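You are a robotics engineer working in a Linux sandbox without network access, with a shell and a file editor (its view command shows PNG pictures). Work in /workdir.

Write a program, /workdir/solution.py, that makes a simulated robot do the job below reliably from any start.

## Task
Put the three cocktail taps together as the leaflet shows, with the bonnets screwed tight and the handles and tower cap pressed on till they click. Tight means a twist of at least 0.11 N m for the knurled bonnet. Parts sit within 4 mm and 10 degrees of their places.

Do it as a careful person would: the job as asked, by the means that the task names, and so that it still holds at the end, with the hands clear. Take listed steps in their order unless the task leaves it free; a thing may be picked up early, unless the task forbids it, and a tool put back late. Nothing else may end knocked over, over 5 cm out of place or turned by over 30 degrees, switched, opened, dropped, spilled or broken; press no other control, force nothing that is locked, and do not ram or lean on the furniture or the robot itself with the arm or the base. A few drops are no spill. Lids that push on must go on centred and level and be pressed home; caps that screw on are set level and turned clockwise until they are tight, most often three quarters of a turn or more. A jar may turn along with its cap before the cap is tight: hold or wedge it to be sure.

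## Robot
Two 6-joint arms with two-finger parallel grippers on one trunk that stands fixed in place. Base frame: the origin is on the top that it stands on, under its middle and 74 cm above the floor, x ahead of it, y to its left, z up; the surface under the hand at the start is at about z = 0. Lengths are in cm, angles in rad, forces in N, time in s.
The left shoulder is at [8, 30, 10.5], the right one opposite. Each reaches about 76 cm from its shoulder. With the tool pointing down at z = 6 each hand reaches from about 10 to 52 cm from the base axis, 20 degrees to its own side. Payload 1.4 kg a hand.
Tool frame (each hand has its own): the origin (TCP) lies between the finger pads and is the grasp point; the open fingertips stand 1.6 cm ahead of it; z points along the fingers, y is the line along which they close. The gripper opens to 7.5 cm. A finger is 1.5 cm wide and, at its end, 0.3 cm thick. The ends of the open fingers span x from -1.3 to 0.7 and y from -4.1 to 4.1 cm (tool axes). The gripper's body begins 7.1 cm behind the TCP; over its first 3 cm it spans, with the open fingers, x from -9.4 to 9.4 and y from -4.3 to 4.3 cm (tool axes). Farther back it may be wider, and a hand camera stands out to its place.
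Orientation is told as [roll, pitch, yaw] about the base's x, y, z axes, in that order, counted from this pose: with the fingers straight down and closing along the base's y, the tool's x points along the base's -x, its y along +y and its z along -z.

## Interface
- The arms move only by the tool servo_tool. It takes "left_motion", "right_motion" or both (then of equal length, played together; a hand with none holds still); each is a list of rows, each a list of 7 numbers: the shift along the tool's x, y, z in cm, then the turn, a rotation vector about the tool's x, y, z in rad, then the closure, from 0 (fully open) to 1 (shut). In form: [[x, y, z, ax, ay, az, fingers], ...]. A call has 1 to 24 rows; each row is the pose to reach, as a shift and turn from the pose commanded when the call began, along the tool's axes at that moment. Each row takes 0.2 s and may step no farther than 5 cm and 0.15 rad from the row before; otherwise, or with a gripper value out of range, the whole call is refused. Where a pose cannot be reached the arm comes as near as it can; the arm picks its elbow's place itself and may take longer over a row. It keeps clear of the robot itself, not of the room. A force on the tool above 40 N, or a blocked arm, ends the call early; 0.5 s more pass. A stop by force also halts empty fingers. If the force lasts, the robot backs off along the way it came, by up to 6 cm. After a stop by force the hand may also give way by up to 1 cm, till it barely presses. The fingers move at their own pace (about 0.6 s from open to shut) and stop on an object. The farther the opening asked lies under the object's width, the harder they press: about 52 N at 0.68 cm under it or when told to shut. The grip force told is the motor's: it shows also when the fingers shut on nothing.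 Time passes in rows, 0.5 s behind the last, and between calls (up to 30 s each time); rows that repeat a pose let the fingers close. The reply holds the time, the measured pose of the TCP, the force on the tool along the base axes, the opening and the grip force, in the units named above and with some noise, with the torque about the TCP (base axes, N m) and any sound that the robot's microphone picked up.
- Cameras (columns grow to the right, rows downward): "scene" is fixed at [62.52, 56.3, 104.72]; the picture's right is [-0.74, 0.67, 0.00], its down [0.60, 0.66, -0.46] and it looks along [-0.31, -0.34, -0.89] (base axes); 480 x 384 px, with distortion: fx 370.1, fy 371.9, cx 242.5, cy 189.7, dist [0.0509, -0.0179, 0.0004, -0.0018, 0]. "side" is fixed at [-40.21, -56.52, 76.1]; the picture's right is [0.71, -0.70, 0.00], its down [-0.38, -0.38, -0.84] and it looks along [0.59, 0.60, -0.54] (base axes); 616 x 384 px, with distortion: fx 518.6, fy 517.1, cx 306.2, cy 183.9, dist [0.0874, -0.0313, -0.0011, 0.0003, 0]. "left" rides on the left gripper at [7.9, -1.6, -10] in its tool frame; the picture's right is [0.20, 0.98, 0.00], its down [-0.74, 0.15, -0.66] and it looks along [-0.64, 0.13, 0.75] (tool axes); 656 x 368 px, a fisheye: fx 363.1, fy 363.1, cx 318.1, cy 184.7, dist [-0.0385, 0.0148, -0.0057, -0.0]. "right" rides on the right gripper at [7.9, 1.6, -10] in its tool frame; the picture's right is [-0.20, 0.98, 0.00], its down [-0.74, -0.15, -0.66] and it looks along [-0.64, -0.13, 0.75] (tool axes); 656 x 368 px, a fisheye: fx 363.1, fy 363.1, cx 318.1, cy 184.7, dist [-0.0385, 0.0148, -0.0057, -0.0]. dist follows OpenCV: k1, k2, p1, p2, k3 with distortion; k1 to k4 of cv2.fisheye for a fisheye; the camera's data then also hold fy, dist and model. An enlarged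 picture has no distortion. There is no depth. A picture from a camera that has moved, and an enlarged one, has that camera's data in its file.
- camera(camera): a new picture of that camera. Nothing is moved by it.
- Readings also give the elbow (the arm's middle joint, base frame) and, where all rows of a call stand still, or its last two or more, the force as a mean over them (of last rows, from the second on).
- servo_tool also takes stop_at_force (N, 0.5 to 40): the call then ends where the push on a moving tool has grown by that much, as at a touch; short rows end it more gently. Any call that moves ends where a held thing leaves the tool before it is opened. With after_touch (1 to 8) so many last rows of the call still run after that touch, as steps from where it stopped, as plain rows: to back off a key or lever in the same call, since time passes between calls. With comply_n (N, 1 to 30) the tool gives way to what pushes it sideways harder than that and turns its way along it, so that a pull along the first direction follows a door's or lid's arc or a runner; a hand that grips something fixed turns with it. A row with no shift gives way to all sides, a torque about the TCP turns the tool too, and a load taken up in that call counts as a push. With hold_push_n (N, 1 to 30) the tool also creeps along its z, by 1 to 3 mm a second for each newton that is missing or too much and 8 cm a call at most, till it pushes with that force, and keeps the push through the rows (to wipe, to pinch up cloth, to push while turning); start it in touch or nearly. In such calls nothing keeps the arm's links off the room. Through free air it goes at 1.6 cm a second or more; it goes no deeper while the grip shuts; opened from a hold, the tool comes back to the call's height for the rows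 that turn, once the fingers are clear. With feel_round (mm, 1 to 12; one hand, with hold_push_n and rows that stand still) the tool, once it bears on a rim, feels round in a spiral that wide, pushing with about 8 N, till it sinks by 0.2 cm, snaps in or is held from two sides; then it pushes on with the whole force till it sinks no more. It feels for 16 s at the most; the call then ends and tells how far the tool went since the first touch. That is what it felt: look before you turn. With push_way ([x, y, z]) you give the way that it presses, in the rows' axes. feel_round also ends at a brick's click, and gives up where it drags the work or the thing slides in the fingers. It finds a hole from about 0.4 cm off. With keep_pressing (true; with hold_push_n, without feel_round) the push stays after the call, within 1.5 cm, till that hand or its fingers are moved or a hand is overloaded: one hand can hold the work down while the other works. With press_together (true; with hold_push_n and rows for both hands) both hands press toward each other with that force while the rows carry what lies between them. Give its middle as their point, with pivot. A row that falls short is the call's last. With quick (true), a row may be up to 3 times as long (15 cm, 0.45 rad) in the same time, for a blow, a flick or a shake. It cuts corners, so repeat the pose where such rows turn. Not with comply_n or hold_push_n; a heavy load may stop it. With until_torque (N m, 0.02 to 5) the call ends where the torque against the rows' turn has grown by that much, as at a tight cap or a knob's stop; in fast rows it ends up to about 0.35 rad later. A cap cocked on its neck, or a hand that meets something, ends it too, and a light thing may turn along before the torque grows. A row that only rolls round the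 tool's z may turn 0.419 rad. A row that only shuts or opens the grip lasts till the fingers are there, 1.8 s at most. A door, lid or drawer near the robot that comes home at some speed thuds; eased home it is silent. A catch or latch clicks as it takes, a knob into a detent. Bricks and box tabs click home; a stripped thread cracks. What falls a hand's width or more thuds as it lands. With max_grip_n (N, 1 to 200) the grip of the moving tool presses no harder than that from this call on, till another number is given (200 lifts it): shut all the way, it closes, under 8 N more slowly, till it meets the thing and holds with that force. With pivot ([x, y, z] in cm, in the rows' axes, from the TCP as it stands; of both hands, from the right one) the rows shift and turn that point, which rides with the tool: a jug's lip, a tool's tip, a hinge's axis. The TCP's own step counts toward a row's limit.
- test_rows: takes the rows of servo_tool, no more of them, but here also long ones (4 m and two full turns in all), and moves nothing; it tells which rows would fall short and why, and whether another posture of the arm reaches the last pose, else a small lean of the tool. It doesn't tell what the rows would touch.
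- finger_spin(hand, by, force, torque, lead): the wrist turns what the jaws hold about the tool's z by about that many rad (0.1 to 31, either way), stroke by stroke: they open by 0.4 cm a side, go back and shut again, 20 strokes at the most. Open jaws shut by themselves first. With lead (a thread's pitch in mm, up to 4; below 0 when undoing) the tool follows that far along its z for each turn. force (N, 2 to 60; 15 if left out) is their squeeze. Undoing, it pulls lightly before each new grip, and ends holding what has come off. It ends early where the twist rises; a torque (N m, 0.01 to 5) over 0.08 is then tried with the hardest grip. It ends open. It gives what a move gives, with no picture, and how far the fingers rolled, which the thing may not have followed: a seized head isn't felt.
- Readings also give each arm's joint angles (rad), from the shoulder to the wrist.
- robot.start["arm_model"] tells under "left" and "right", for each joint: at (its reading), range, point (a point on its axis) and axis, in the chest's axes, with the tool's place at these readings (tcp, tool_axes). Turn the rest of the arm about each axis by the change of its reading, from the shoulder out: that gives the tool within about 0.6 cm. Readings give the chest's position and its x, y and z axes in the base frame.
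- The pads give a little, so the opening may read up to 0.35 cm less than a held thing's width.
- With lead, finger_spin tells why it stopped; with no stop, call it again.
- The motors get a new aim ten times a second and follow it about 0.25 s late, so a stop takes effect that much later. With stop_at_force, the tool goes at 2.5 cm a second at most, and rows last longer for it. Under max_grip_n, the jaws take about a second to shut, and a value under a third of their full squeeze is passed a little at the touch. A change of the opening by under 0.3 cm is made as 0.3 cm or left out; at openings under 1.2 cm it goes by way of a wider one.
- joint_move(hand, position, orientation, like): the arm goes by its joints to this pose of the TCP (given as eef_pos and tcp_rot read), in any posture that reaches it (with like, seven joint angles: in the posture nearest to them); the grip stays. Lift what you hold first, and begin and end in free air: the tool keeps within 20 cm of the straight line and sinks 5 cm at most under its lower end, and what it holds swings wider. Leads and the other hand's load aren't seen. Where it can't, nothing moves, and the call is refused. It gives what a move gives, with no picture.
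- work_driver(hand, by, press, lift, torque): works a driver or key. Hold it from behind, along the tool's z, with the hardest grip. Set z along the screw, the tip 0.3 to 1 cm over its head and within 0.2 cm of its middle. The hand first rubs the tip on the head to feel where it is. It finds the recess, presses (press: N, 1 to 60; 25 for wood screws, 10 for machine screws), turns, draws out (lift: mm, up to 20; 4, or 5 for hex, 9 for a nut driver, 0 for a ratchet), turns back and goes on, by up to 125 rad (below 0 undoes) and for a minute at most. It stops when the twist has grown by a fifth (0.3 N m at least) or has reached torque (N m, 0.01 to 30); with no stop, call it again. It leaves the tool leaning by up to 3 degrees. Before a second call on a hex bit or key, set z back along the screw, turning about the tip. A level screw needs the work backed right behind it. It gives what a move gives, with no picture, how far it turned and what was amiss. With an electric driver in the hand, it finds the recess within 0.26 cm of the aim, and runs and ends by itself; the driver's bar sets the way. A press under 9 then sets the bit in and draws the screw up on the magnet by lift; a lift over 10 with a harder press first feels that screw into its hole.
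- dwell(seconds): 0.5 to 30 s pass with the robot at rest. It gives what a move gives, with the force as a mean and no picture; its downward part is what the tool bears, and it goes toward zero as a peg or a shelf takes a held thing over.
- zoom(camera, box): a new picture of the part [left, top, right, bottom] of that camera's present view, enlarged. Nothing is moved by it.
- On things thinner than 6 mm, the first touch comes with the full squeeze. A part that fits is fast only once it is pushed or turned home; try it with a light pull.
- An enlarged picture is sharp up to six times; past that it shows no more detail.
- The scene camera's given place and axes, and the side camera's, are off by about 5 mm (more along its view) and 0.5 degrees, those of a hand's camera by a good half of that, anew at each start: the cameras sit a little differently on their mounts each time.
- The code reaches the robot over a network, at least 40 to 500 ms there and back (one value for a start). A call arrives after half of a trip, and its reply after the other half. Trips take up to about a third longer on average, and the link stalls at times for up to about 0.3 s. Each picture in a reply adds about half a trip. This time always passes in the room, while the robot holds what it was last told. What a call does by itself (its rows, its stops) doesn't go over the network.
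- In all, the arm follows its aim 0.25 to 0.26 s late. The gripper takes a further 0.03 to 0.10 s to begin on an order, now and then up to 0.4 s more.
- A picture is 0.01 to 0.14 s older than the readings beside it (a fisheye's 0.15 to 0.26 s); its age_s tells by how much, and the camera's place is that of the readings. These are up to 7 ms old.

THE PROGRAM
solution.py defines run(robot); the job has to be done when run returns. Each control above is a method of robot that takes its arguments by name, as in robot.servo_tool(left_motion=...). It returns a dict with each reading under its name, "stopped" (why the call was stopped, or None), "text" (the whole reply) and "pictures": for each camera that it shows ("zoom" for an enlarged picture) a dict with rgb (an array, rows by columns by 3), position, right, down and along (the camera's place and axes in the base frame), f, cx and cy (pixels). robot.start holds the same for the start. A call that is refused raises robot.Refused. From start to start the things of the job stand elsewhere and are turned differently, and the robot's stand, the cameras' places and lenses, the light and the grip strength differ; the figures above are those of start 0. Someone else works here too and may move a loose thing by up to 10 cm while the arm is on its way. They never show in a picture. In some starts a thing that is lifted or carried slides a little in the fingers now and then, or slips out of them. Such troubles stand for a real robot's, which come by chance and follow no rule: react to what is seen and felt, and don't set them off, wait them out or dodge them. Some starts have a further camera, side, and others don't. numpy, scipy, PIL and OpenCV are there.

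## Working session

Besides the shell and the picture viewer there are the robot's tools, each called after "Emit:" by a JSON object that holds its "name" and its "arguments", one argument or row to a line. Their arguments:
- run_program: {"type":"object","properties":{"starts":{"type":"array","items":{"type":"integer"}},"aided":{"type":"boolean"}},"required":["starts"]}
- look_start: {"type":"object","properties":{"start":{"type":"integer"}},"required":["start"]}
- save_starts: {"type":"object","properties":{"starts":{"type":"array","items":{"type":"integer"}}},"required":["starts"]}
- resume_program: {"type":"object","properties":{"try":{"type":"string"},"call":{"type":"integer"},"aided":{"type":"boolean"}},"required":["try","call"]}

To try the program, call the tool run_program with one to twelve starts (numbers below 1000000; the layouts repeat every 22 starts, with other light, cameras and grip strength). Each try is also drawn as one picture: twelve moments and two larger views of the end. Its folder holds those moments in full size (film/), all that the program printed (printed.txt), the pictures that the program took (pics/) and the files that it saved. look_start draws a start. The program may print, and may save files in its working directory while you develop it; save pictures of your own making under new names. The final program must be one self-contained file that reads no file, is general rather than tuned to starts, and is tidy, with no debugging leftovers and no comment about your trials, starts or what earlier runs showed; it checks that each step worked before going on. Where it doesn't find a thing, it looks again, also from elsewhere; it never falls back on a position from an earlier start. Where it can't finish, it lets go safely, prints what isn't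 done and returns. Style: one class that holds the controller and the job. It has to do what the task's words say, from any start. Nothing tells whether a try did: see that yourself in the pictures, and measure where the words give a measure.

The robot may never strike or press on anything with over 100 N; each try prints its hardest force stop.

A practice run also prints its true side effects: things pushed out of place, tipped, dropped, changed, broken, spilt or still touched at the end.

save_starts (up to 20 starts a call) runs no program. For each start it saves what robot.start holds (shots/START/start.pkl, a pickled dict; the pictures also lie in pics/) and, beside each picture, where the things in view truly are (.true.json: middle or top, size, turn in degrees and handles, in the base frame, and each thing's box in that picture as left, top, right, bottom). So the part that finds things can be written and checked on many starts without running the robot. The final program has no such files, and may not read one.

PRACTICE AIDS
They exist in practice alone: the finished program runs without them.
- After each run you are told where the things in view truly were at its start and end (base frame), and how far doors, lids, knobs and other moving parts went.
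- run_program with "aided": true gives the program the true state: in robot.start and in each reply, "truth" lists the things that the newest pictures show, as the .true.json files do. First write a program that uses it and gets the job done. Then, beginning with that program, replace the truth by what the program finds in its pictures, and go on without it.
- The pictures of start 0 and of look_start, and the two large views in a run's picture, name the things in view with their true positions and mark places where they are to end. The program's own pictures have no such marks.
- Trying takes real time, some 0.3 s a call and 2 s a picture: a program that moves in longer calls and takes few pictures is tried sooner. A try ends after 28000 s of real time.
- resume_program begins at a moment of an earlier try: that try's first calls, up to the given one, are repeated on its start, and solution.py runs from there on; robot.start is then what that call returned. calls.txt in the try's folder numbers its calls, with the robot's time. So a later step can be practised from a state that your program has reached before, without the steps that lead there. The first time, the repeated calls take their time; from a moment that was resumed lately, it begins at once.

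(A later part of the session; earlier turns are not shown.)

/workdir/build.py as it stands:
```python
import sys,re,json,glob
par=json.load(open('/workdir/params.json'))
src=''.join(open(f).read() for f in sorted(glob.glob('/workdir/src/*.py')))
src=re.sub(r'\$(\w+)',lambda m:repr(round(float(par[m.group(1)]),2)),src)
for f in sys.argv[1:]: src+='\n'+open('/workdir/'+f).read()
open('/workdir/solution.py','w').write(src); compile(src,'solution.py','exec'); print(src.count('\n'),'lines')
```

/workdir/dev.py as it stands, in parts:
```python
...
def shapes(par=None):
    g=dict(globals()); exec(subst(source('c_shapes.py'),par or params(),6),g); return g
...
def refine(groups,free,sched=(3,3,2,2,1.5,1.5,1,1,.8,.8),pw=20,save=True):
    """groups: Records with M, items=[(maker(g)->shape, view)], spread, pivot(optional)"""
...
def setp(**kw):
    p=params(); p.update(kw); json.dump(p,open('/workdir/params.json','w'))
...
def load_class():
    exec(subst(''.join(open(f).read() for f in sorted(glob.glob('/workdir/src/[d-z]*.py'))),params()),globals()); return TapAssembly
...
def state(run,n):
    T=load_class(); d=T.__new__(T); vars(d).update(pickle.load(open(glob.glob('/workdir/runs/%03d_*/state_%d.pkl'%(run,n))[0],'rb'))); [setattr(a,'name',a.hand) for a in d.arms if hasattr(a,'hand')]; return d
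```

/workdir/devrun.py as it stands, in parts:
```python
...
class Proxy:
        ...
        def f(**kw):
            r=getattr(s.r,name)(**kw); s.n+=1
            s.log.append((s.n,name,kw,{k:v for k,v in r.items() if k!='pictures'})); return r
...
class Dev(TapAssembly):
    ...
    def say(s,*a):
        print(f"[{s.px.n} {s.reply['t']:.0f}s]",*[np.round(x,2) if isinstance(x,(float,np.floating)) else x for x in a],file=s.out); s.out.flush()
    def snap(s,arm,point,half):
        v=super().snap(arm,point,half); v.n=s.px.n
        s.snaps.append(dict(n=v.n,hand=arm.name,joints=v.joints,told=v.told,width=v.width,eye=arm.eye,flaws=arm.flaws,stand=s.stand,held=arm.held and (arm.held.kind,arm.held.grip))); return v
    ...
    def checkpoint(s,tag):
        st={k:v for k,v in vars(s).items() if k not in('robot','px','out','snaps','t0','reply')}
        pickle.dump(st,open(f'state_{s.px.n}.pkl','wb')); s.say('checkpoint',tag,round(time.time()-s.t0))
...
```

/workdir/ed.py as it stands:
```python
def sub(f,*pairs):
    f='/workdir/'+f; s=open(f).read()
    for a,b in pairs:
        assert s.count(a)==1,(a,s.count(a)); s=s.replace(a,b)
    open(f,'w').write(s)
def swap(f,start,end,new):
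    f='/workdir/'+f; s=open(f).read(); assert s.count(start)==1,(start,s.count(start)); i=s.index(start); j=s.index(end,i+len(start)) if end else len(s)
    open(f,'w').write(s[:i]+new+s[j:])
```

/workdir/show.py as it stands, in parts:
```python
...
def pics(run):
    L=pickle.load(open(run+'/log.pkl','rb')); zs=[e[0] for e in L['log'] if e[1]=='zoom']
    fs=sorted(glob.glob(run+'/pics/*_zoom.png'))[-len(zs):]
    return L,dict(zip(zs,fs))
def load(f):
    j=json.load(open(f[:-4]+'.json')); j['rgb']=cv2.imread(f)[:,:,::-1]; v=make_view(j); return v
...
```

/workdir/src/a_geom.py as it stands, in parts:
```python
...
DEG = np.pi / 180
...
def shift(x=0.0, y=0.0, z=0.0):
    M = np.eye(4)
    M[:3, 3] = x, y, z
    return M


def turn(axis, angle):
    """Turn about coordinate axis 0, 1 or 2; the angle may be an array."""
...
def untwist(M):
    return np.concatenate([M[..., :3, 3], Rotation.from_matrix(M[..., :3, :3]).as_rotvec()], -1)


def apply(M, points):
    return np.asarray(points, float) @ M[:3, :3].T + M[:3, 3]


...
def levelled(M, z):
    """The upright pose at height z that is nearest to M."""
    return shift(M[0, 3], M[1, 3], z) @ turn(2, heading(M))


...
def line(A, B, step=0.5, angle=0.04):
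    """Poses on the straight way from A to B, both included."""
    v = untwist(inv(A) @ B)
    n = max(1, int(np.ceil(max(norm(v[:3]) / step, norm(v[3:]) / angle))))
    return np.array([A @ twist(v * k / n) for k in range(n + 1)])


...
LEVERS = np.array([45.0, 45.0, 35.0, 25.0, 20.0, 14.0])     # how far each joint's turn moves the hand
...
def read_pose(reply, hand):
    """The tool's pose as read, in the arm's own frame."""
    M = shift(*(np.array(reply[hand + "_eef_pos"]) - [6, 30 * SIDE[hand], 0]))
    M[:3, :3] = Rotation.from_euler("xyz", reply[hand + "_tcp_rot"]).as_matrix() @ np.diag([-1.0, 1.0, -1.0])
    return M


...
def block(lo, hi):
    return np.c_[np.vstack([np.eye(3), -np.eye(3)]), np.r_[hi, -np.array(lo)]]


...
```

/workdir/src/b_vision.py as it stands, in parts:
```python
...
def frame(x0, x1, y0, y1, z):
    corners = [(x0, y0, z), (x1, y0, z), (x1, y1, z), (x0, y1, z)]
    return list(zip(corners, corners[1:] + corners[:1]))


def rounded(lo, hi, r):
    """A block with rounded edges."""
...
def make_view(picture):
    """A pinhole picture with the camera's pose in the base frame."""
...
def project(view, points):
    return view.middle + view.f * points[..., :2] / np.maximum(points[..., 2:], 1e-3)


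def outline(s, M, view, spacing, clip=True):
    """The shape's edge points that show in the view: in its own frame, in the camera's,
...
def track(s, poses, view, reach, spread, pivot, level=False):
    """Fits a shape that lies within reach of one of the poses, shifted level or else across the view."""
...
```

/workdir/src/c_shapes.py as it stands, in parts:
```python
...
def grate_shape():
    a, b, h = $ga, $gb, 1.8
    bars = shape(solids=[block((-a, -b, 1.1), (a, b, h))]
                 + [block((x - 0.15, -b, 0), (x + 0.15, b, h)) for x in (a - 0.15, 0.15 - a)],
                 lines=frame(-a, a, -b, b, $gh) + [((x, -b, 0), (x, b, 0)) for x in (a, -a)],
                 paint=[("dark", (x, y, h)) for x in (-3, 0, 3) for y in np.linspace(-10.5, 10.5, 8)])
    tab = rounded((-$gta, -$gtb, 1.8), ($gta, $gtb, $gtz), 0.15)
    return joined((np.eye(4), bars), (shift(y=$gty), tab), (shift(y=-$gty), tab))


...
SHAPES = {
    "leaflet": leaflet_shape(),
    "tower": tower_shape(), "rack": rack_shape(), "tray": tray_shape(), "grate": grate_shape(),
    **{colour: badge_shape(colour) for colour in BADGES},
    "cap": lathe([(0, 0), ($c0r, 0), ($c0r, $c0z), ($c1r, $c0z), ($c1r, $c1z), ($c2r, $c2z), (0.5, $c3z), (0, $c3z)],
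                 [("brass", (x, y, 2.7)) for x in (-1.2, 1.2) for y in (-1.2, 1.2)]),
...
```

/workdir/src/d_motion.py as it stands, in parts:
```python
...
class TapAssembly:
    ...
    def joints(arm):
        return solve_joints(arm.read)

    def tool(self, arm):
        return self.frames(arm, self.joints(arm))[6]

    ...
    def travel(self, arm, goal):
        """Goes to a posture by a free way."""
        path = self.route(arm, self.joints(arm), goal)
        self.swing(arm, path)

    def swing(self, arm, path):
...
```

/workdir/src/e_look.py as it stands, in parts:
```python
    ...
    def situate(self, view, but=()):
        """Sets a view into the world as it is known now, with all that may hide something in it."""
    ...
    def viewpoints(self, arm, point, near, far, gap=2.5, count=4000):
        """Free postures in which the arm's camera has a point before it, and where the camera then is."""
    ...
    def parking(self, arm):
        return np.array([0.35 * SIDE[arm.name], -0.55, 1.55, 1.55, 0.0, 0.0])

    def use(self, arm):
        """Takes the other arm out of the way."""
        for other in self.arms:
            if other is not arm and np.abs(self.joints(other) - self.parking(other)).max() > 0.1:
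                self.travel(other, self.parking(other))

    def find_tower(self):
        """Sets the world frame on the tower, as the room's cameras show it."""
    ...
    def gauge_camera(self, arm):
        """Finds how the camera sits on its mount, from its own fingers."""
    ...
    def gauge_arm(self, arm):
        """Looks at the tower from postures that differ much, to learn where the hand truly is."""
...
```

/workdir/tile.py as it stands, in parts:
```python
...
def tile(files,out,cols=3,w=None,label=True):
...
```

View /workdir/start0/pics/000_scene.png

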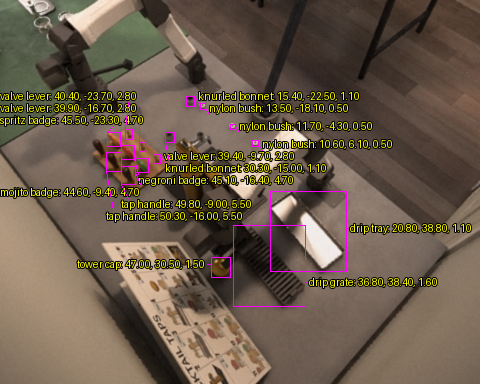

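```bash
cd /workdir && python3 -c "
import json
for t in json.load(open('shots/0/pics/000_scene.true.json')): print(t)
" | cut -c1-330; ls runs/019_start0 runs/019_start0/pics; for s in $(seq 0 19); do ls shots/$s/pics | grep -c side.png; done | tr '\n' ' '
```

```text
time_s
things
runs/019_start0:
calls.txt
film
film.png
log.pkl
log.txt
pics
printed.txt
solution.py
state_12.pkl

runs/019_start0/pics:
000_left.json
000_left.png
000_right.json
000_right.png
000_scene.json
000_scene.png
000_side.json
000_side.png
004_zoom.json
004_zoom.png
005_zoom.json
005_zoom.png
006_zoom.json
006_zoom.png
007_zoom.json
007_zoom.png
008_zoom.json
008_zoom.png
009_zoom.json
009_zoom.png
010_zoom.json
010_zoom.png
011_zoom.json
011_zoom.png
012_zoom.json
012_zoom.png
013_zoom.json
013_zoom.png
1 1 1 1 1 1 1 1 1 1 1 1 1 1 1 1 1 1 1 1 
```

```bash
cd /workdir && cat tile.py && python3 - <<'E'
from dev import *
import show
ims=[]
for S in (0,3):
    L,P=show.pics(f'runs/019_start{S}')
    for n in (6,10) if S==0 else (6,9):
        im=cv2.imread(P[n]); print(im.shape); ims.append((255*(im/255)**.75).astype(np.uint8))
tile(ims,'view/a.png',2)
print(json.load(open('shots/0/pics/000_scene.true.json'))['things'][:3])
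E
```

```text
import sys, cv2, numpy as np, glob
def tile(files,out,cols=3,w=None,label=True):
    ims=[cv2.imread(f) if isinstance(f,str) else f for f in files]
    if w: ims=[cv2.resize(i,(w,int(i.shape[0]*w/i.shape[1])),interpolation=cv2.INTER_AREA if w<i.shape[1] else cv2.INTER_CUBIC) for i in ims]
    H=max(i.shape[0] for i in ims); W=max(i.shape[1] for i in ims)
    o=[]
    for f,i in zip(files,ims):
        c=np.zeros((H,W,3),np.uint8); c[:i.shape[0],:i.shape[1]]=i
        if label and isinstance(f,str): cv2.putText(c,f.split('/')[-1][:-4],(4,16),0,0.5,(0,255,255),1)
        o.append(c)
    cols=min(cols,len(o))
    while len(o)%cols: o.append(np.zeros((H,W,3),np.uint8))
    cv2.imwrite(out,np.vstack([np.hstack(o[i:i+cols]) for i in range(0,len(o),cols)]))
if __name__=='__main__':
    out=sys.argv[1]; cols=int(sys.argv[2]); w=int(sys.argv[3]) or None
    tile(sys.argv[4:],out,cols,w)
(384, 480, 3)
(385, 616, 3)
(384, 480, 3)
(385, 616, 3)
[{'name': 'drip tray', 'centre': [20.8, 38.8, 1.1], 'size': [24.0, 9.0, 2.2], 'yaw': -96.0, 'tilt': 0, 'foot_top_z': [0.0, 2.2], 'box': [270, 191, 346, 271]}, {'name': 'drip grate', 'centre': [36.8, 38.4, 1.6], 'size': [23.0, 8.1, 3.2], 'yaw': -93.0, 'tilt': 0, 'foot_top_z': [0.0, 3.2], 'box': [233, 225, 305, 306]}, {'name': 'negroni badge', 'centre': [45.1, -16.4, 4.7], 'size': [5.0, 0.8, 6.5], 'yaw': -86.0, 'tilt': 0, 'foot_top_z': [1.4, 7.9], 'box': [121, 145, 134, 159]}]
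```

View /workdir/view/a.png

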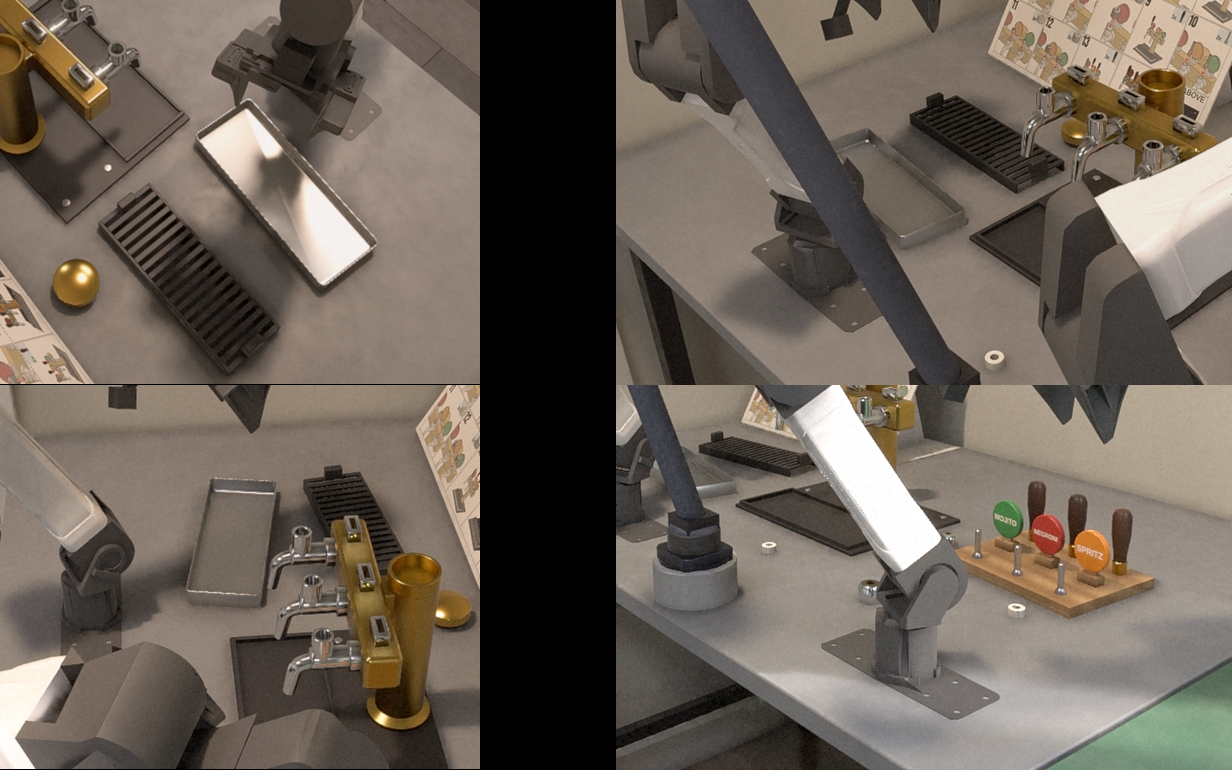

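```bash
cd /workdir && python3 - <<'E'
from dev import *
import show
L,P=show.pics('runs/019_start0'); d=state.__globals__['load_class']()
im=cv2.imread(P[6]); a=cv2.resize(im[170:380,80:300],None,fx=3.5,fy=3.5,interpolation=cv2.INTER_CUBIC)
L,P=show.pics('runs/019_start0'); im=cv2.imread(P[10]); b=cv2.resize(im[70:280,240:460],None,fx=3.5,fy=3.5,interpolation=cv2.INTER_CUBIC)
tile([(255*(x/255)**.55).astype(np.uint8) for x in (a,b)],'view/a.png',2)
E
grep -l "drip grate" -r runs/*/calls.txt | head -3; ls old
```

```text
ba0.py
mont.py
p2.py
p3.py
p4.py
survey.py
survey2.py
t1.py
t2.py
t3.py
t4.py
t5.py
t6.py
```

View /workdir/view/a.png

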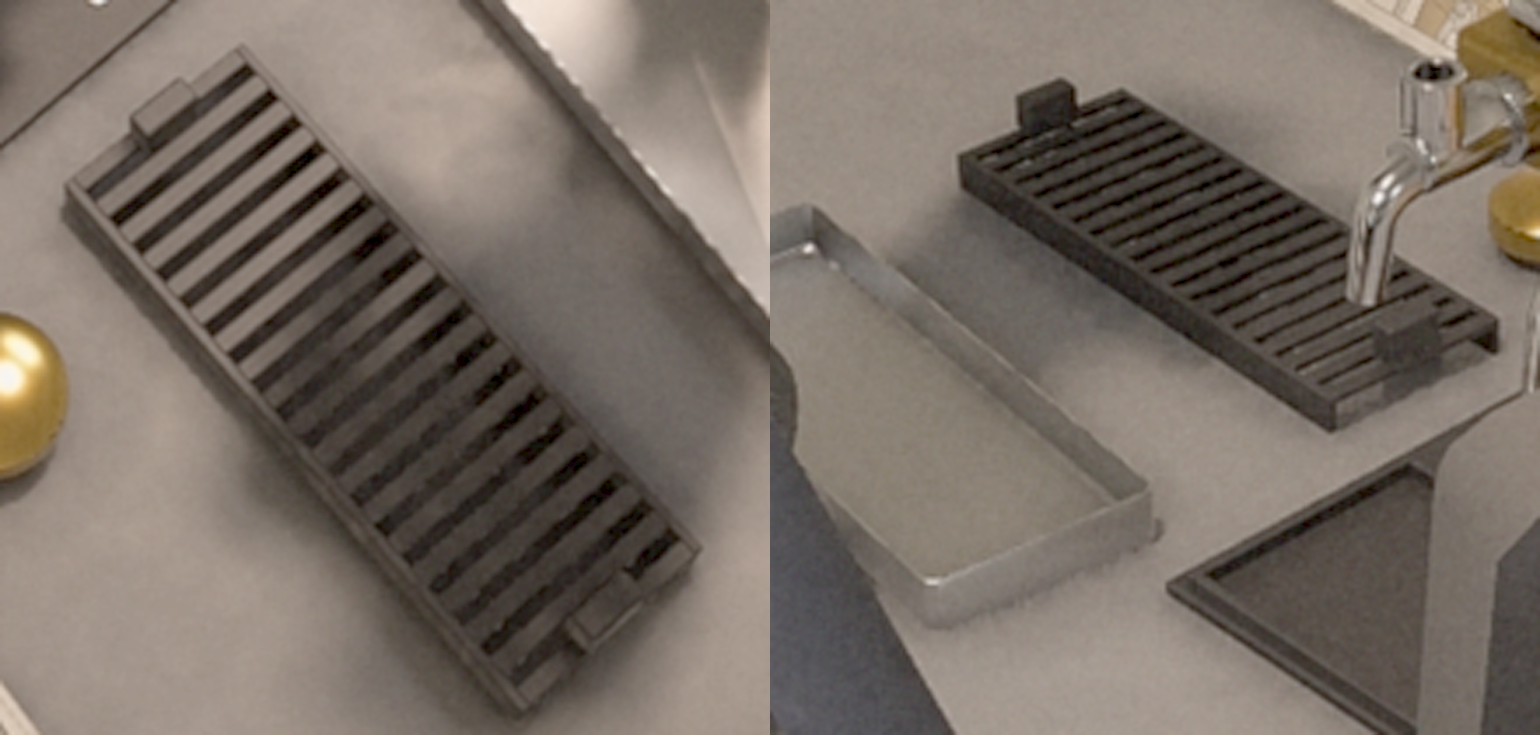

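```bash
cd /workdir && cat > x4.py <<'E'
def experiment(d):
    for arm in d.arms:
        q=d.joints(arm); g=d.parking(arm); d.swing(arm,[q,np.r_[q[0],g[1:]],g])
    d.find_tower()
    d.room.append(block((-99,-99,0),(99,99,10))); d.room.append(block((12,2,0),(40,56,31)))
    for arm in d.arms:
        d.gauge_camera(arm); d.gauge_arm(arm); d.say(arm.flaws*np.r_[1,1,1,[1/DEG]*12])
    d.checkpoint('gauged')
    for k,pts in ((1,[(-22,-10),(-22,-35),(2,-28)]),(0,[(-18,26),(4,24)])):
        arm=d.arms[k]; d.use(arm)
        for x,y in pts:
            p=np.array([x,y,1.]); q,eyes=d.viewpoints(arm,p,30,45,gap=3)
            if not len(q): d.say('none',x,y); continue
            r=eyes-p; steep=r[:,2]/norm(r,axis=1); i=(steep-norm((q-d.joints(arm))*LEVERS,axis=1)/300).argmax()
            d.say('survey',x,y,len(q),eyes[i]); d.travel(arm,q[i]); d.snap(arm,p,20)
    T={}
    for e in d.px.log:
        for t in e[3].get('truth') or []: T[t['name']]=t
    for name in ('drip tray','drip grate'):
        p=apply(d.stand,T[name]['centre'])
        for n in range(2):
            q,eyes=d.viewpoints(arm,p,24,32,gap=1.5)
            if not len(q): continue
            i=norm((q-d.joints(arm))*LEVERS,axis=1).argmin() if n==0 else norm(eyes-apply(d.tool(arm)@arm.eye,(0,0,0)),axis=1).argmax()
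            d.say('close',name); d.travel(arm,q[i]); d.snap(arm,p,15)
    d.checkpoint('done')
E
python3 build.py devrun.py x4.py
```

```text
1179 lines
```

Emit:
{"name": "run_program", "arguments": {
  "starts": [0,1,2,3],
  "aided": true
}}

```text
start 0: the program ran to its end; ended at 106 s after 48 calls; force stops 0; side effects: none; picture: runs/020_start0/film.png
truly, at the start (base frame, cm): drip tray middle [20.8, 38.8, 1.1], turned -96.0 degrees; drip grate middle [36.8, 38.4, 1.6], turned -93.0 degrees; negroni badge middle [45.1, -16.4, 4.7], turned -86.0 degrees; valve lever middle [39.4, -9.7, 2.8], turned -86.0 degrees; nylon bush middle [10.6, 6.1, 0.5], turned -78.0 degrees; spritz badge middle [45.5, -23.3, 4.7], turned -86.0 degrees; valve lever middle [39.9, -16.7, 2.8], turned -86.0 degrees; nylon bush middle [11.7, -4.3, 0.5], turned -94.0 degrees; mojito badge middle [44.6, -9.4, 4.7], turned -86.0 degrees; valve lever middle [40.4, -23.7, 2.8], turned -86.0 degrees; nylon bush middle [13.5, -18.1, 0.5], turned -116.0 degrees; tower cap middle [47.0, 30.5, 1.5], turned -90.0 degrees; knurled bonnet middle [30.3, -15.0, 1.1], turned -70.0 degrees; tap handle middle [49.8, -9.0, 5.5], turned -86.0 degrees; knurled bonnet middle [15.4, -22.5, 1.1], turned -93.0 degrees; tap handle middle [50.3, -16.0, 5.5], turned -86.0 degrees
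truly, at the end (base frame, cm): drip tray middle [20.8, 38.8, 1.1], turned -96.0 degrees; drip grate middle [36.8, 38.4, 1.6], turned -93.0 degrees; negroni badge middle [45.1, -16.4, 4.7], turned -86.0 degrees; valve lever middle [39.4, -9.7, 2.8], turned -86.0 degrees; nylon bush middle [10.6, 6.1, 0.5], turned -78.0 degrees; spritz badge middle [45.5, -23.3, 4.7], turned -86.0 degrees; valve lever middle [39.9, -16.7, 2.8], turned -86.0 degrees; nylon bush middle [11.7, -4.3, 0.5], turned -94.0 degrees; mojito badge middle [44.6, -9.4, 4.7], turned -86.0 degrees; valve lever middle [40.4, -23.7, 2.8], turned -86.0 degrees; nylon bush middle [13.5, -18.1, 0.5], turned -116.0 degrees; tower cap middle [47.0, 30.5, 1.5], turned -90.0 degrees; knurled bonnet middle [30.3, -15.0, 1.1], turned -70.0 degrees; tap handle middle [49.8, -9.0, 5.5], turned -86.0 degrees; knurled bonnet middle [15.4, -22.5, 1.1], turned -93.0 degrees; tap handle middle [50.3, -16.0, 5.5], turned -86.0 degrees
calls 48 real 83

start 1: the program ran to its end; ended at 97 s after 46 calls; force stops 0; side effects: none; picture: runs/020_start1/film.png
truly, at the start (base frame, cm): drip tray middle [25.0, 42.5, 1.1], turned -92.0 degrees; drip grate middle [43.2, 40.5, 1.6], turned -103.0 degrees; negroni badge middle [37.9, -17.5, 4.7], turned -88.0 degrees; valve lever middle [32.5, -10.7, 2.8], turned -88.0 degrees; nylon bush middle [13.6, 2.5, 0.5], turned -62.0 degrees; spritz badge middle [38.2, -24.5, 4.7], turned -88.0 degrees; valve lever middle [32.8, -17.7, 2.8], turned -88.0 degrees; nylon bush middle [21.4, -7.7, 0.5], turned -73.0 degrees; mojito badge middle [37.7, -10.5, 4.7], turned -88.0 degrees; valve lever middle [33.0, -24.7, 2.8], turned -88.0 degrees; nylon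 bush middle [25.6, -16.0, 0.5], turned -88.0 degrees; tower cap middle [49.5, 19.2, 1.5], turned -125.0 degrees; knurled bonnet middle [16.0, -5.1, 1.1], turned -55.0 degrees; tap handle middle [42.9, -10.4, 5.5], turned -88.0 degrees; knurled bonnet middle [15.4, -21.6, 1.1], turned -109.0 degrees; tap handle middle [43.1, -17.4, 5.5], turned -88.0 degrees
truly, at the end (base frame, cm): drip tray middle [25.0, 42.5, 1.1], turned -92.0 degrees; drip grate middle [43.2, 40.5, 1.6], turned -103.0 degrees; negroni badge middle [37.9, -17.5, 4.7], turned -88.0 degrees; valve lever middle [32.5, -10.7, 2.8], turned -88.0 degrees; nylon bush middle [13.6, 2.5, 0.5], turned -62.0 degrees; spritz badge middle [38.2, -24.5, 4.7], turned -88.0 degrees; valve lever middle [32.8, -17.7, 2.8], turned -88.0 degrees; nylon bush middle [21.4, -7.7, 0.5], turned -73.0 degrees; mojito badge middle [37.7, -10.5, 4.7], turned -88.0 degrees; valve lever middle [33.0, -24.7, 2.8], turned -88.0 degrees; nylon bush middle [25.6, -16.0, 0.5], turned -88.0 degrees; tower cap middle [49.5, 19.2, 1.5], turned -125.0 degrees; knurled bonnet middle [16.0, -5.1, 1.1], turned -55.0 degrees; tap handle middle [42.9, -10.4, 5.5], turned -88.0 degrees; knurled bonnet middle [15.4, -21.6, 1.1], turned -109.0 degrees; tap handle middle [43.1, -17.4, 5.5], turned -88.0 degrees
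calls 46 real 76

start 2: the program ran to its end; ended at 120 s after 52 calls; force stops 0; side effects: none; picture: runs/020_start2/film.png
truly, at the start (base frame, cm): drip tray middle [21.2, 13.6, 1.1], turned -124.0 degrees; drip grate middle [38.3, 21.1, 1.6], turned -93.0 degrees; negroni badge middle [44.9, -36.9, 4.7], turned -90.0 degrees; valve lever middle [39.7, -29.9, 2.8], turned -90.0 degrees; nylon bush middle [25.0, -28.4, 0.5], turned -82.0 degrees; spritz badge middle [44.8, -43.9, 4.7], turned -90.0 degrees; valve lever middle [39.7, -36.9, 2.8], turned -90.0 degrees; nylon bush middle [18.2, -28.8, 0.5], turned -85.0 degrees; mojito badge middle [44.9, -29.9, 4.7], turned -90.0 degrees; valve lever middle [39.6, -43.9, 2.8], turned -90.0 degrees; nylon bush middle [34.0, -49.8, 0.5], turned -83.0 degrees; tower cap middle [48.3, 13.6, 1.5], turned -68.0 degrees; knurled bonnet middle [29.6, -27.4, 1.1], turned -70.0 degrees; tap handle middle [50.1, -29.9, 5.5], turned -90.0 degrees; knurled bonnet middle [16.2, -41.3, 1.1], turned -92.0 degrees; tap handle middle [50.1, -36.9, 5.5], turned -90.0 degrees
truly, at the end (base frame, cm): drip tray middle [21.2, 13.6, 1.1], turned -124.0 degrees; drip grate middle [38.3, 21.1, 1.6], turned -93.0 degrees; negroni badge middle [44.9, -36.9, 4.7], turned -90.0 degrees; valve lever middle [39.7, -29.9, 2.8], turned -90.0 degrees; nylon bush middle [25.0, -28.4, 0.5], turned -82.0 degrees; spritz badge middle [44.8, -43.9, 4.7], turned -90.0 degrees; valve lever middle [39.7, -36.9, 2.8], turned -90.0 degrees; nylon bush middle [18.2, -28.8, 0.5], turned -85.0 degrees; mojito badge middle [44.9, -29.9, 4.7], turned -90.0 degrees; valve lever middle [39.6, -43.9, 2.8], turned -90.0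 degrees; nylon bush middle [34.0, -49.8, 0.5], turned -83.0 degrees; tower cap middle [48.3, 13.6, 1.5], turned -68.0 degrees; knurled bonnet middle [29.6, -27.4, 1.1], turned -70.0 degrees; tap handle middle [50.1, -29.9, 5.5], turned -90.0 degrees; knurled bonnet middle [16.2, -41.3, 1.1], turned -92.0 degrees; tap handle middle [50.1, -36.9, 5.5], turned -90.0 degrees
calls 52 real 92

start 3: the program ran to its end; ended at 105 s after 48 calls; force stops 0; side effects: none; picture: runs/020_start3/film.png
truly, at the start (base frame, cm): drip tray middle [24.0, 41.8, 1.1], turned -101.0 degrees; drip grate middle [40.0, 42.8, 1.6], turned -82.0 degrees; negroni badge middle [36.8, -23.3, 4.7], turned -95.0 degrees; valve lever middle [32.2, -15.9, 2.8], turned -95.0 degrees; nylon bush middle [15.0, 5.7, 0.5], turned -51.0 degrees; spritz badge middle [36.2, -30.3, 4.7], turned -95.0 degrees; valve lever middle [31.6, -22.9, 2.8], turned -95.0 degrees; nylon bush middle [21.3, -16.3, 0.5], turned -80.0 degrees; mojito badge middle [37.4, -16.3, 4.7], turned -95.0 degrees; valve lever middle [31.1, -29.9, 2.8], turned -95.0 degrees; nylon bush middle [24.8, -28.6, 0.5], turned -57.0 degrees; tower cap middle [48.0, 25.4, 1.5], turned -95.0 degrees; knurled bonnet middle [34.0, -9.0, 1.1], turned -98.0 degrees; tap handle middle [42.6, -16.8, 5.5], turned -95.0 degrees; knurled bonnet middle [14.7, -14.8, 1.1], turned -55.0 degrees; tap handle middle [42.0, -23.7, 5.5], turned -95.0 degrees
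truly, at the end (base frame, cm): drip tray middle [24.0, 41.8, 1.1], turned -101.0 degrees; drip grate middle [40.0, 42.8, 1.6], turned -82.0 degrees; negroni badge middle [36.8, -23.3, 4.7], turned -95.0 degrees; valve lever middle [32.2, -15.9, 2.8], turned -95.0 degrees; nylon bush middle [15.0, 5.7, 0.5], turned -51.0 degrees; spritz badge middle [36.2, -30.3, 4.7], turned -95.0 degrees; valve lever middle [31.6, -22.9, 2.8], turned -95.0 degrees; mojito badge middle [37.4, -16.3, 4.7], turned -95.0 degrees; valve lever middle [31.1, -29.9, 2.8], turned -95.0 degrees; nylon bush middle [24.8, -28.6, 0.5], turned -57.0 degrees; tower cap middle [48.0, 25.4, 1.5], turned -95.0 degrees; knurled bonnet middle [34.0, -9.0, 1.1], turned -98.0 degrees; tap handle middle [42.6, -16.8, 5.5], turned -95.0 degrees; knurled bonnet middle [14.7, -14.8, 1.1], turned -55.0 degrees; tap handle middle [42.0, -23.7, 5.5], turned -95.0 degrees; knurled bonnet middle [11.3, -21.8, 1.1], turned -104.0 degrees
calls 48 real 81
```

```bash
cd /workdir && grep -hE "survey|close|none|Trace|Error" runs/020_start*/log.txt | cut -c1-100; python3 - <<'E'
from dev import *
import show
ims=[]
for S in (0,2):
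    L,P=show.pics(f'runs/020_start{S}'); ns=sorted(P)[-9:]; print(ns)
    for n in ns[:8] if S==0 else ns[:5]+ns[6:]:
        im=cv2.imread(P[n]); im=(255*(im/255)**.75).astype(np.uint8); ims.append(cv2.resize(im,None,fx=400/max(im.shape),fy=400/max(im.shape),interpolation=cv2.INTER_AREA))
    print(im.shape)
tile(ims,'view/a.png',4)
E
```

```text
[28 65s] survey -22 -10 114 [-23.33  -9.18  35.92]
[30 72s] survey -22 -35 7 [-18.9  -28.69  30.21]
[32 74s] survey 2 -28 243 [ -0.9  -23.5   35.31]
[35 81s] survey -18 26 20 [-10.99  25.63  33.05]
[37 86s] survey 4 24 171 [-2.99 14.9  35.37]
[39 89s] close drip tray
[41 91s] close drip tray
[43 96s] close drip grate
[45 99s] close drip grate
[26 59s] survey -22 -10 124 [-28.26  -6.42  33.66]
[28 63s] survey -22 -35 5 [-25.92 -20.93  29.34]
[30 66s] survey 2 -28 206 [ -3.45 -20.8   34.66]
[33 74s] survey -18 26 7 [-11.88  20.35  30.98]
[35 79s] survey 4 24 125 [ 3.97 19.24 32.69]
[37 81s] close drip tray
[39 83s] close drip tray
[41 88s] close drip grate
[43 90s] close drip grate
[29 73s] survey -22 -10 4 [-26.65   1.75  32.71]
[31 76s] survey -22 -35 22 [-15.17 -41.27  31.2 ]
[34 83s] survey 2 -28 173 [  2.69 -29.16  32.05]
[38 93s] survey -18 26 42 [-18.88  25.54  33.9 ]
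[40 97s] survey 4 24 225 [-2.1  23.92 34.86]
[42 99s] close drip tray
[44 102s] close drip tray
[47 109s] close drip grate
[49 112s] close drip grate
[28 63s] survey -22 -10 98 [-13.69 -17.49  35.08]
[30 66s] survey -22 -35 7 [-28.15 -21.63  38.58]
[33 75s] survey 2 -28 203 [ -3.94 -26.88  39.27]
[36 82s] survey -18 26 20 [-11.2   19.2   31.13]
[38 87s] survey 4 24 162 [-4.65 18.27 36.26]
[40 89s] close drip tray
[42 91s] close drip tray
[44 96s] close drip grate
[46 99s] close drip grate
[30, 32, 34, 37, 39, 41, 43, 45, 48]
(656, 656, 3)
[31, 34, 36, 40, 42, 44, 47, 49, 52]
(656, 656, 3)
```

View /workdir/view/a.png

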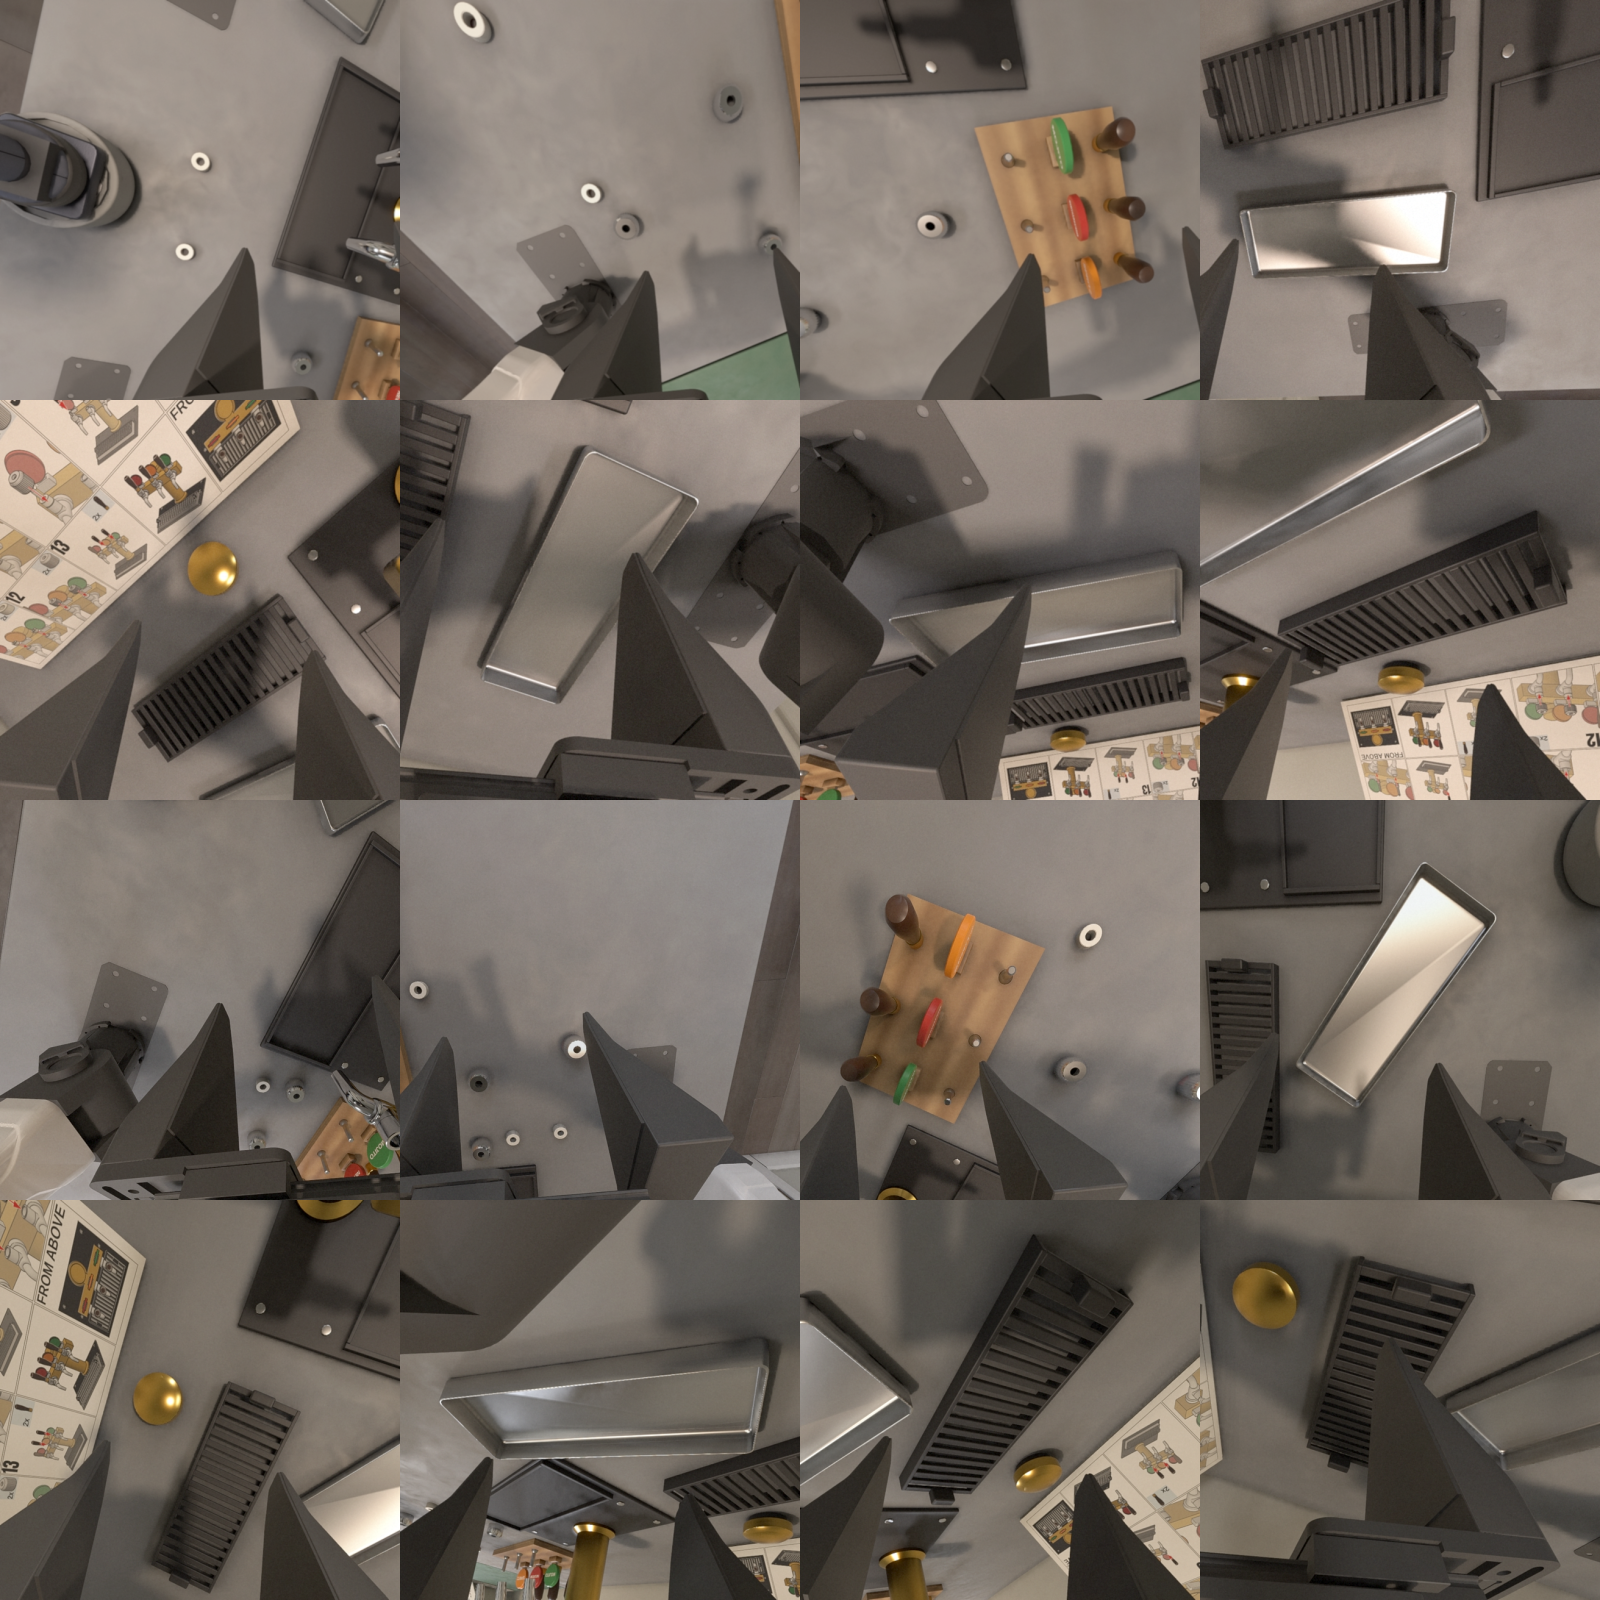

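```bash
cd /workdir && cat >> dev.py <<'E'
def loadpic(f):
    j=json.load(open(f[:-4]+'.json')); j['rgb']=cv2.imread(f)[:,:,::-1]; return make_view(j)
def runpics(run):
    L=pickle.load(open(run+'/log.pkl','rb')); zs=[e[0] for e in L['log'] if e[1]=='zoom']
    return L,dict(zip(zs,sorted(glob.glob(run+'/pics/*_zoom.png'))[-len(zs):]))
def laststate(run):
    T=load_class(); d=T.__new__(T); f=max(glob.glob(run+'/state_*.pkl'),key=lambda f:int(f.split('_')[-1][:-4])); vars(d).update(pickle.load(open(f,'rb'))); return d
def replay(d,L,P,n,but=()):
    """the view of call n, situated as things are in d"""
    v=loadpic(P[n]); v.n=n; d.reply=[e[3] for e in L['log'] if e[0]<=n and 't' in e[3]][-1]
    for a in d.arms: a.read=read_pose(d.reply,a.name)
    sn=next((s for s in L['snaps'] if s['n']==n),None)
    if sn: v.arm=next(a for a in d.arms if a.name==sn['hand']); v.arm.read=sn['told']@inv(v.arm.camera); v.joints=d.joints(v.arm)
    else: v.pose=next(c for c in d.cameras if c.name==next(e[2]['camera'] for e in L['log'] if e[0]==n)).pose
    return d.situate(v,but)
KINDS={'drip tray':'tray','drip grate':'grate','negroni badge':'red','spritz badge':'orange','mojito badge':'green','valve lever':'lever','nylon bush':'bush','knurled bonnet':'bonnet','tap handle':'handle','tower cap':'cap'}
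def truths(S,stand,L=None):
    T={}
    for ts in [json.load(open(f))['things'] for f in glob.glob(f'/workdir/shots/{S}/pics/*.true.json')]+([e[3].get('truth') or [] for e in L['log']] if L else []):
        for t in ts: T[(t['name'],round(t['centre'][0]),round(t['centre'][1]))]=t
    out=[Record(kind=KINDS[t['name']],pose=stand@shift(*t['centre'][:2],t['foot_top_z'][0])@turn(2,(t['yaw']+90)*DEG)) for t in T.values()]
    red=next(t for t in out if t.kind=='red'); return out+[Record(kind='rack',pose=levelled(red.pose,0))]
E
python3 - <<'E'
from dev import *
ims=[]
for S,n,k in ((0,37,'grate'),(2,47,'grate'),(0,39,'tray'),(2,44,'tray')):
    run=f'runs/020_start{S}'; L,P=runpics(run); d=laststate(run); v=replay(d,L,P,n); T=truths(S,d.stand,L); t=next(t for t in T if t.kind==k)
    r=track(SHAPES[k],[t.pose@turn(2,a*DEG) for a in (-2,0,2)],v,2.5,[1,1,.5,.02,.02,.05],np.eye(4),True); print(r.match,untwist(inv(t.pose)@r.pose))
    # rectified view from above at the top's height
    z=1.8 if k=='grate' else 2.2; xs,ys=np.meshgrid(np.arange(-13,13,1/30),np.arange(-5.5,5.5,1/30)); Q=apply(inv(v.pose)@r.pose,np.stack([ys,xs,0*xs+z],-1)); uv=project(v,Q).astype(np.float32)
    im=cv2.remap(cv2.imread(P[n]),uv,None,cv2.INTER_CUBIC); im=(255*(im/255)**.55).astype(np.uint8)
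    for i in range(-12,13): cv2.line(im,(int((i+13)*30),0),(int((i+13)*30),12 if i else 25),(0,255,0))
    ims.append(im)
tile(ims,'view/a.png',2)
E
```

```text
0.7457439914828389 [ 0.671  0.549 -0.366  0.005  0.008  0.011]
0.8083131605425047 [ 0.316 -0.249 -0.581  0.009  0.034  0.006]
0.837842390916471 [ 0.652  0.739  0.018  0.008  0.    -0.013]
0.8328498242365906 [-0.374 -0.086 -0.253  0.008 -0.015 -0.01 ]
```

View /workdir/view/a.png

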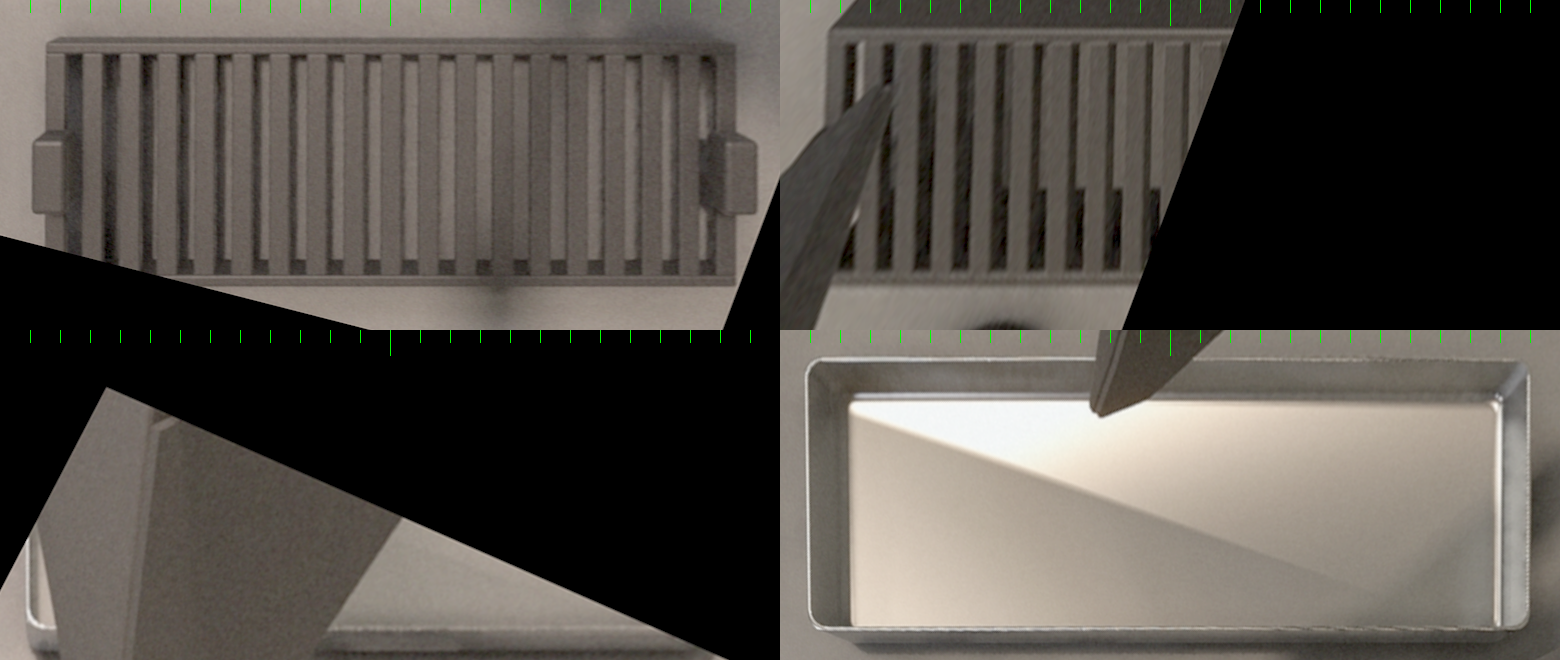

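```bash
cd /workdir && python3 - <<'E'
from ed import *
sub('src/c_shapes.py',
("""                 lines=frame(-a, a, -b, b, $gh) + [((x, -b, 0), (x, b, 0)) for x in (a, -a)],""",
"""                 lines=frame(-a, a, -b, b, $gh) + [((x, -b, 0), (x, b, 0)) for x in (a, -a)]
                 + [((-3.5, y + d, $gh), (3.5, y + d, $gh)) for y in np.linspace(-$gs, $gs, 18) for d in ($gw, -$gw)],"""),
("rounded((-$gta, -$gtb, 1.8), ($gta, $gtb, $gtz), 0.15)","rounded((-$gta, -$gtb, 1.8), ($gta, $gtb, $gtz), 0.1)"))
from dev import *
setp(gs=10.58,gw=.31,gtb=.5,gty=11.0)
g0=shapes()
for kind,free in (('grate',['gs','gw','gtb','gty','gta']),('tray',['trayc','trayd','trayz'])):
    G=[]
    for S in (0,1,2,3):
        run=f'runs/020_start{S}'; L,P=runpics(run); d=laststate(run); T=truths(S,d.stand,L); t=next(t for t in T if t.kind==kind)
        for n in sorted(P)[-6:]:
            v=replay(d,L,P,n); s=g0['SHAPES'][kind]
            if len(outline(s,t.pose,v,5)[0])<.6*len(outline(s,t.pose,v,5,False)[0]) or len(outline(s,t.pose,v,5)[0])<100: continue
            r=track(s,[t.pose@turn(2,a*DEG) for a in (-2,0,2)],v,2.5,[1,1,.5,.02,.02,.05],np.eye(4),True); print(S,n,round(r.match,2),untwist(inv(t.pose)@r.pose))
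            if r.match>.6: G.append(Record(M=r.pose,items=[(lambda g,kind=kind:g['SHAPES'][kind],v)],spread=[1,1,1,.03,.03,.05]))
    refine(G,free,sched=(2,2,1.5,1.5,1,1,.8,.8))
E
```

```text
Traceback (most recent call last):
  File "<stdin>", line 7, in <module>
  File "/workdir/dev.py", line 10, in <module>
    exec(subst(source('c_shapes.py'),params()))
         ~~~~~^^^^^^^^^^^^^^^^^^^^^^^^^^^^^^^^
  File "/workdir/dev.py", line 5, in subst
    def subst(src,par,nd=3): return re.sub(r'\$(\w+)',lambda m:repr(round(float(par[m.group(1)]),nd)),src)
                                    ~~~~~~^^^^^^^^^^^^^^^^^^^^^^^^^^^^^^^^^^^^^^^^^^^^^^^^^^^^^^^^^^^^^^^^
  File "/workdir/dev.py", line 5, in <lambda>
    def subst(src,par,nd=3): return re.sub(r'\$(\w+)',lambda m:repr(round(float(par[m.group(1)]),nd)),src)
                                                                                ~~~^^^^^^^^^^^^
KeyError: 'gs'
```

```bash
cd /workdir && cat t2.py | head -30; python3 -c "
import pickle; T=pickle.load(open('towers.pkl','rb')); print(type(T)); 
for k in list(T)[:2]: print(k,T[k])"
```

```text
from dev import *
TW=pickle.load(open('towers.pkl','rb'))
def fixed(S):
    st=pickle.load(open(f'shots/{S}/start.pkl','rb')); V=[]
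    for c in ('scene','side'):
        v=make_view(pinhole(st['pictures'][c])); s=fit(SHAPES['tower'],TW[S],[v],[1,1,.7,.01,.01,.03],(4,3,2,1,.8)); v.pose=inv(s.pose)@v.pose; v.match=s.match; V.append(v)
    return V
if __name__=='__main__':
  V=fixed(6)
  def ray(v,p): 
    d=v.pose[:3,:3]@np.r_[(np.array(p)/1.4034-v.middle)/v.f,1]; return v.pose[:3,3],d/norm(d)
  P=[]
  for a,b in (((112,71),(110,478)),((308,80),(188,226)),((130,193),(255,487))):
    A=0;B=0
    for v,p in zip(V,(a,b)):
        o,d=ray(v,p); Q=np.eye(3)-np.outer(d,d); A=A+Q; B=B+Q@o
    P.append(np.linalg.solve(A,B)); print(P[-1])
  print(norm(P[0]-P[1]),norm(P[0]-P[2]))
<class 'dict'>
0 [[ 9.99988801e-01 -3.25078143e-03  3.43948665e-03  4.00143111e+01]
 [ 3.26216423e-03  9.99989204e-01 -3.30902862e-03  1.08970917e+01]
 [-3.42869259e-03  3.32021173e-03  9.99988610e-01 -1.00170344e-01]
 [ 0.00000000e+00  0.00000000e+00  0.00000000e+00  1.00000000e+00]]
1 [[ 9.99982853e-01 -5.73580511e-03 -1.18061665e-03  3.93538973e+01]
 [ 5.73974656e-03  9.99977874e-01  3.36260716e-03  1.04612952e+01]
 [ 1.16130326e-03 -3.36932594e-03  9.99993649e-01  3.74994376e-01]
 [ 0.00000000e+00  0.00000000e+00  0.00000000e+00  1.00000000e+00]]
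```

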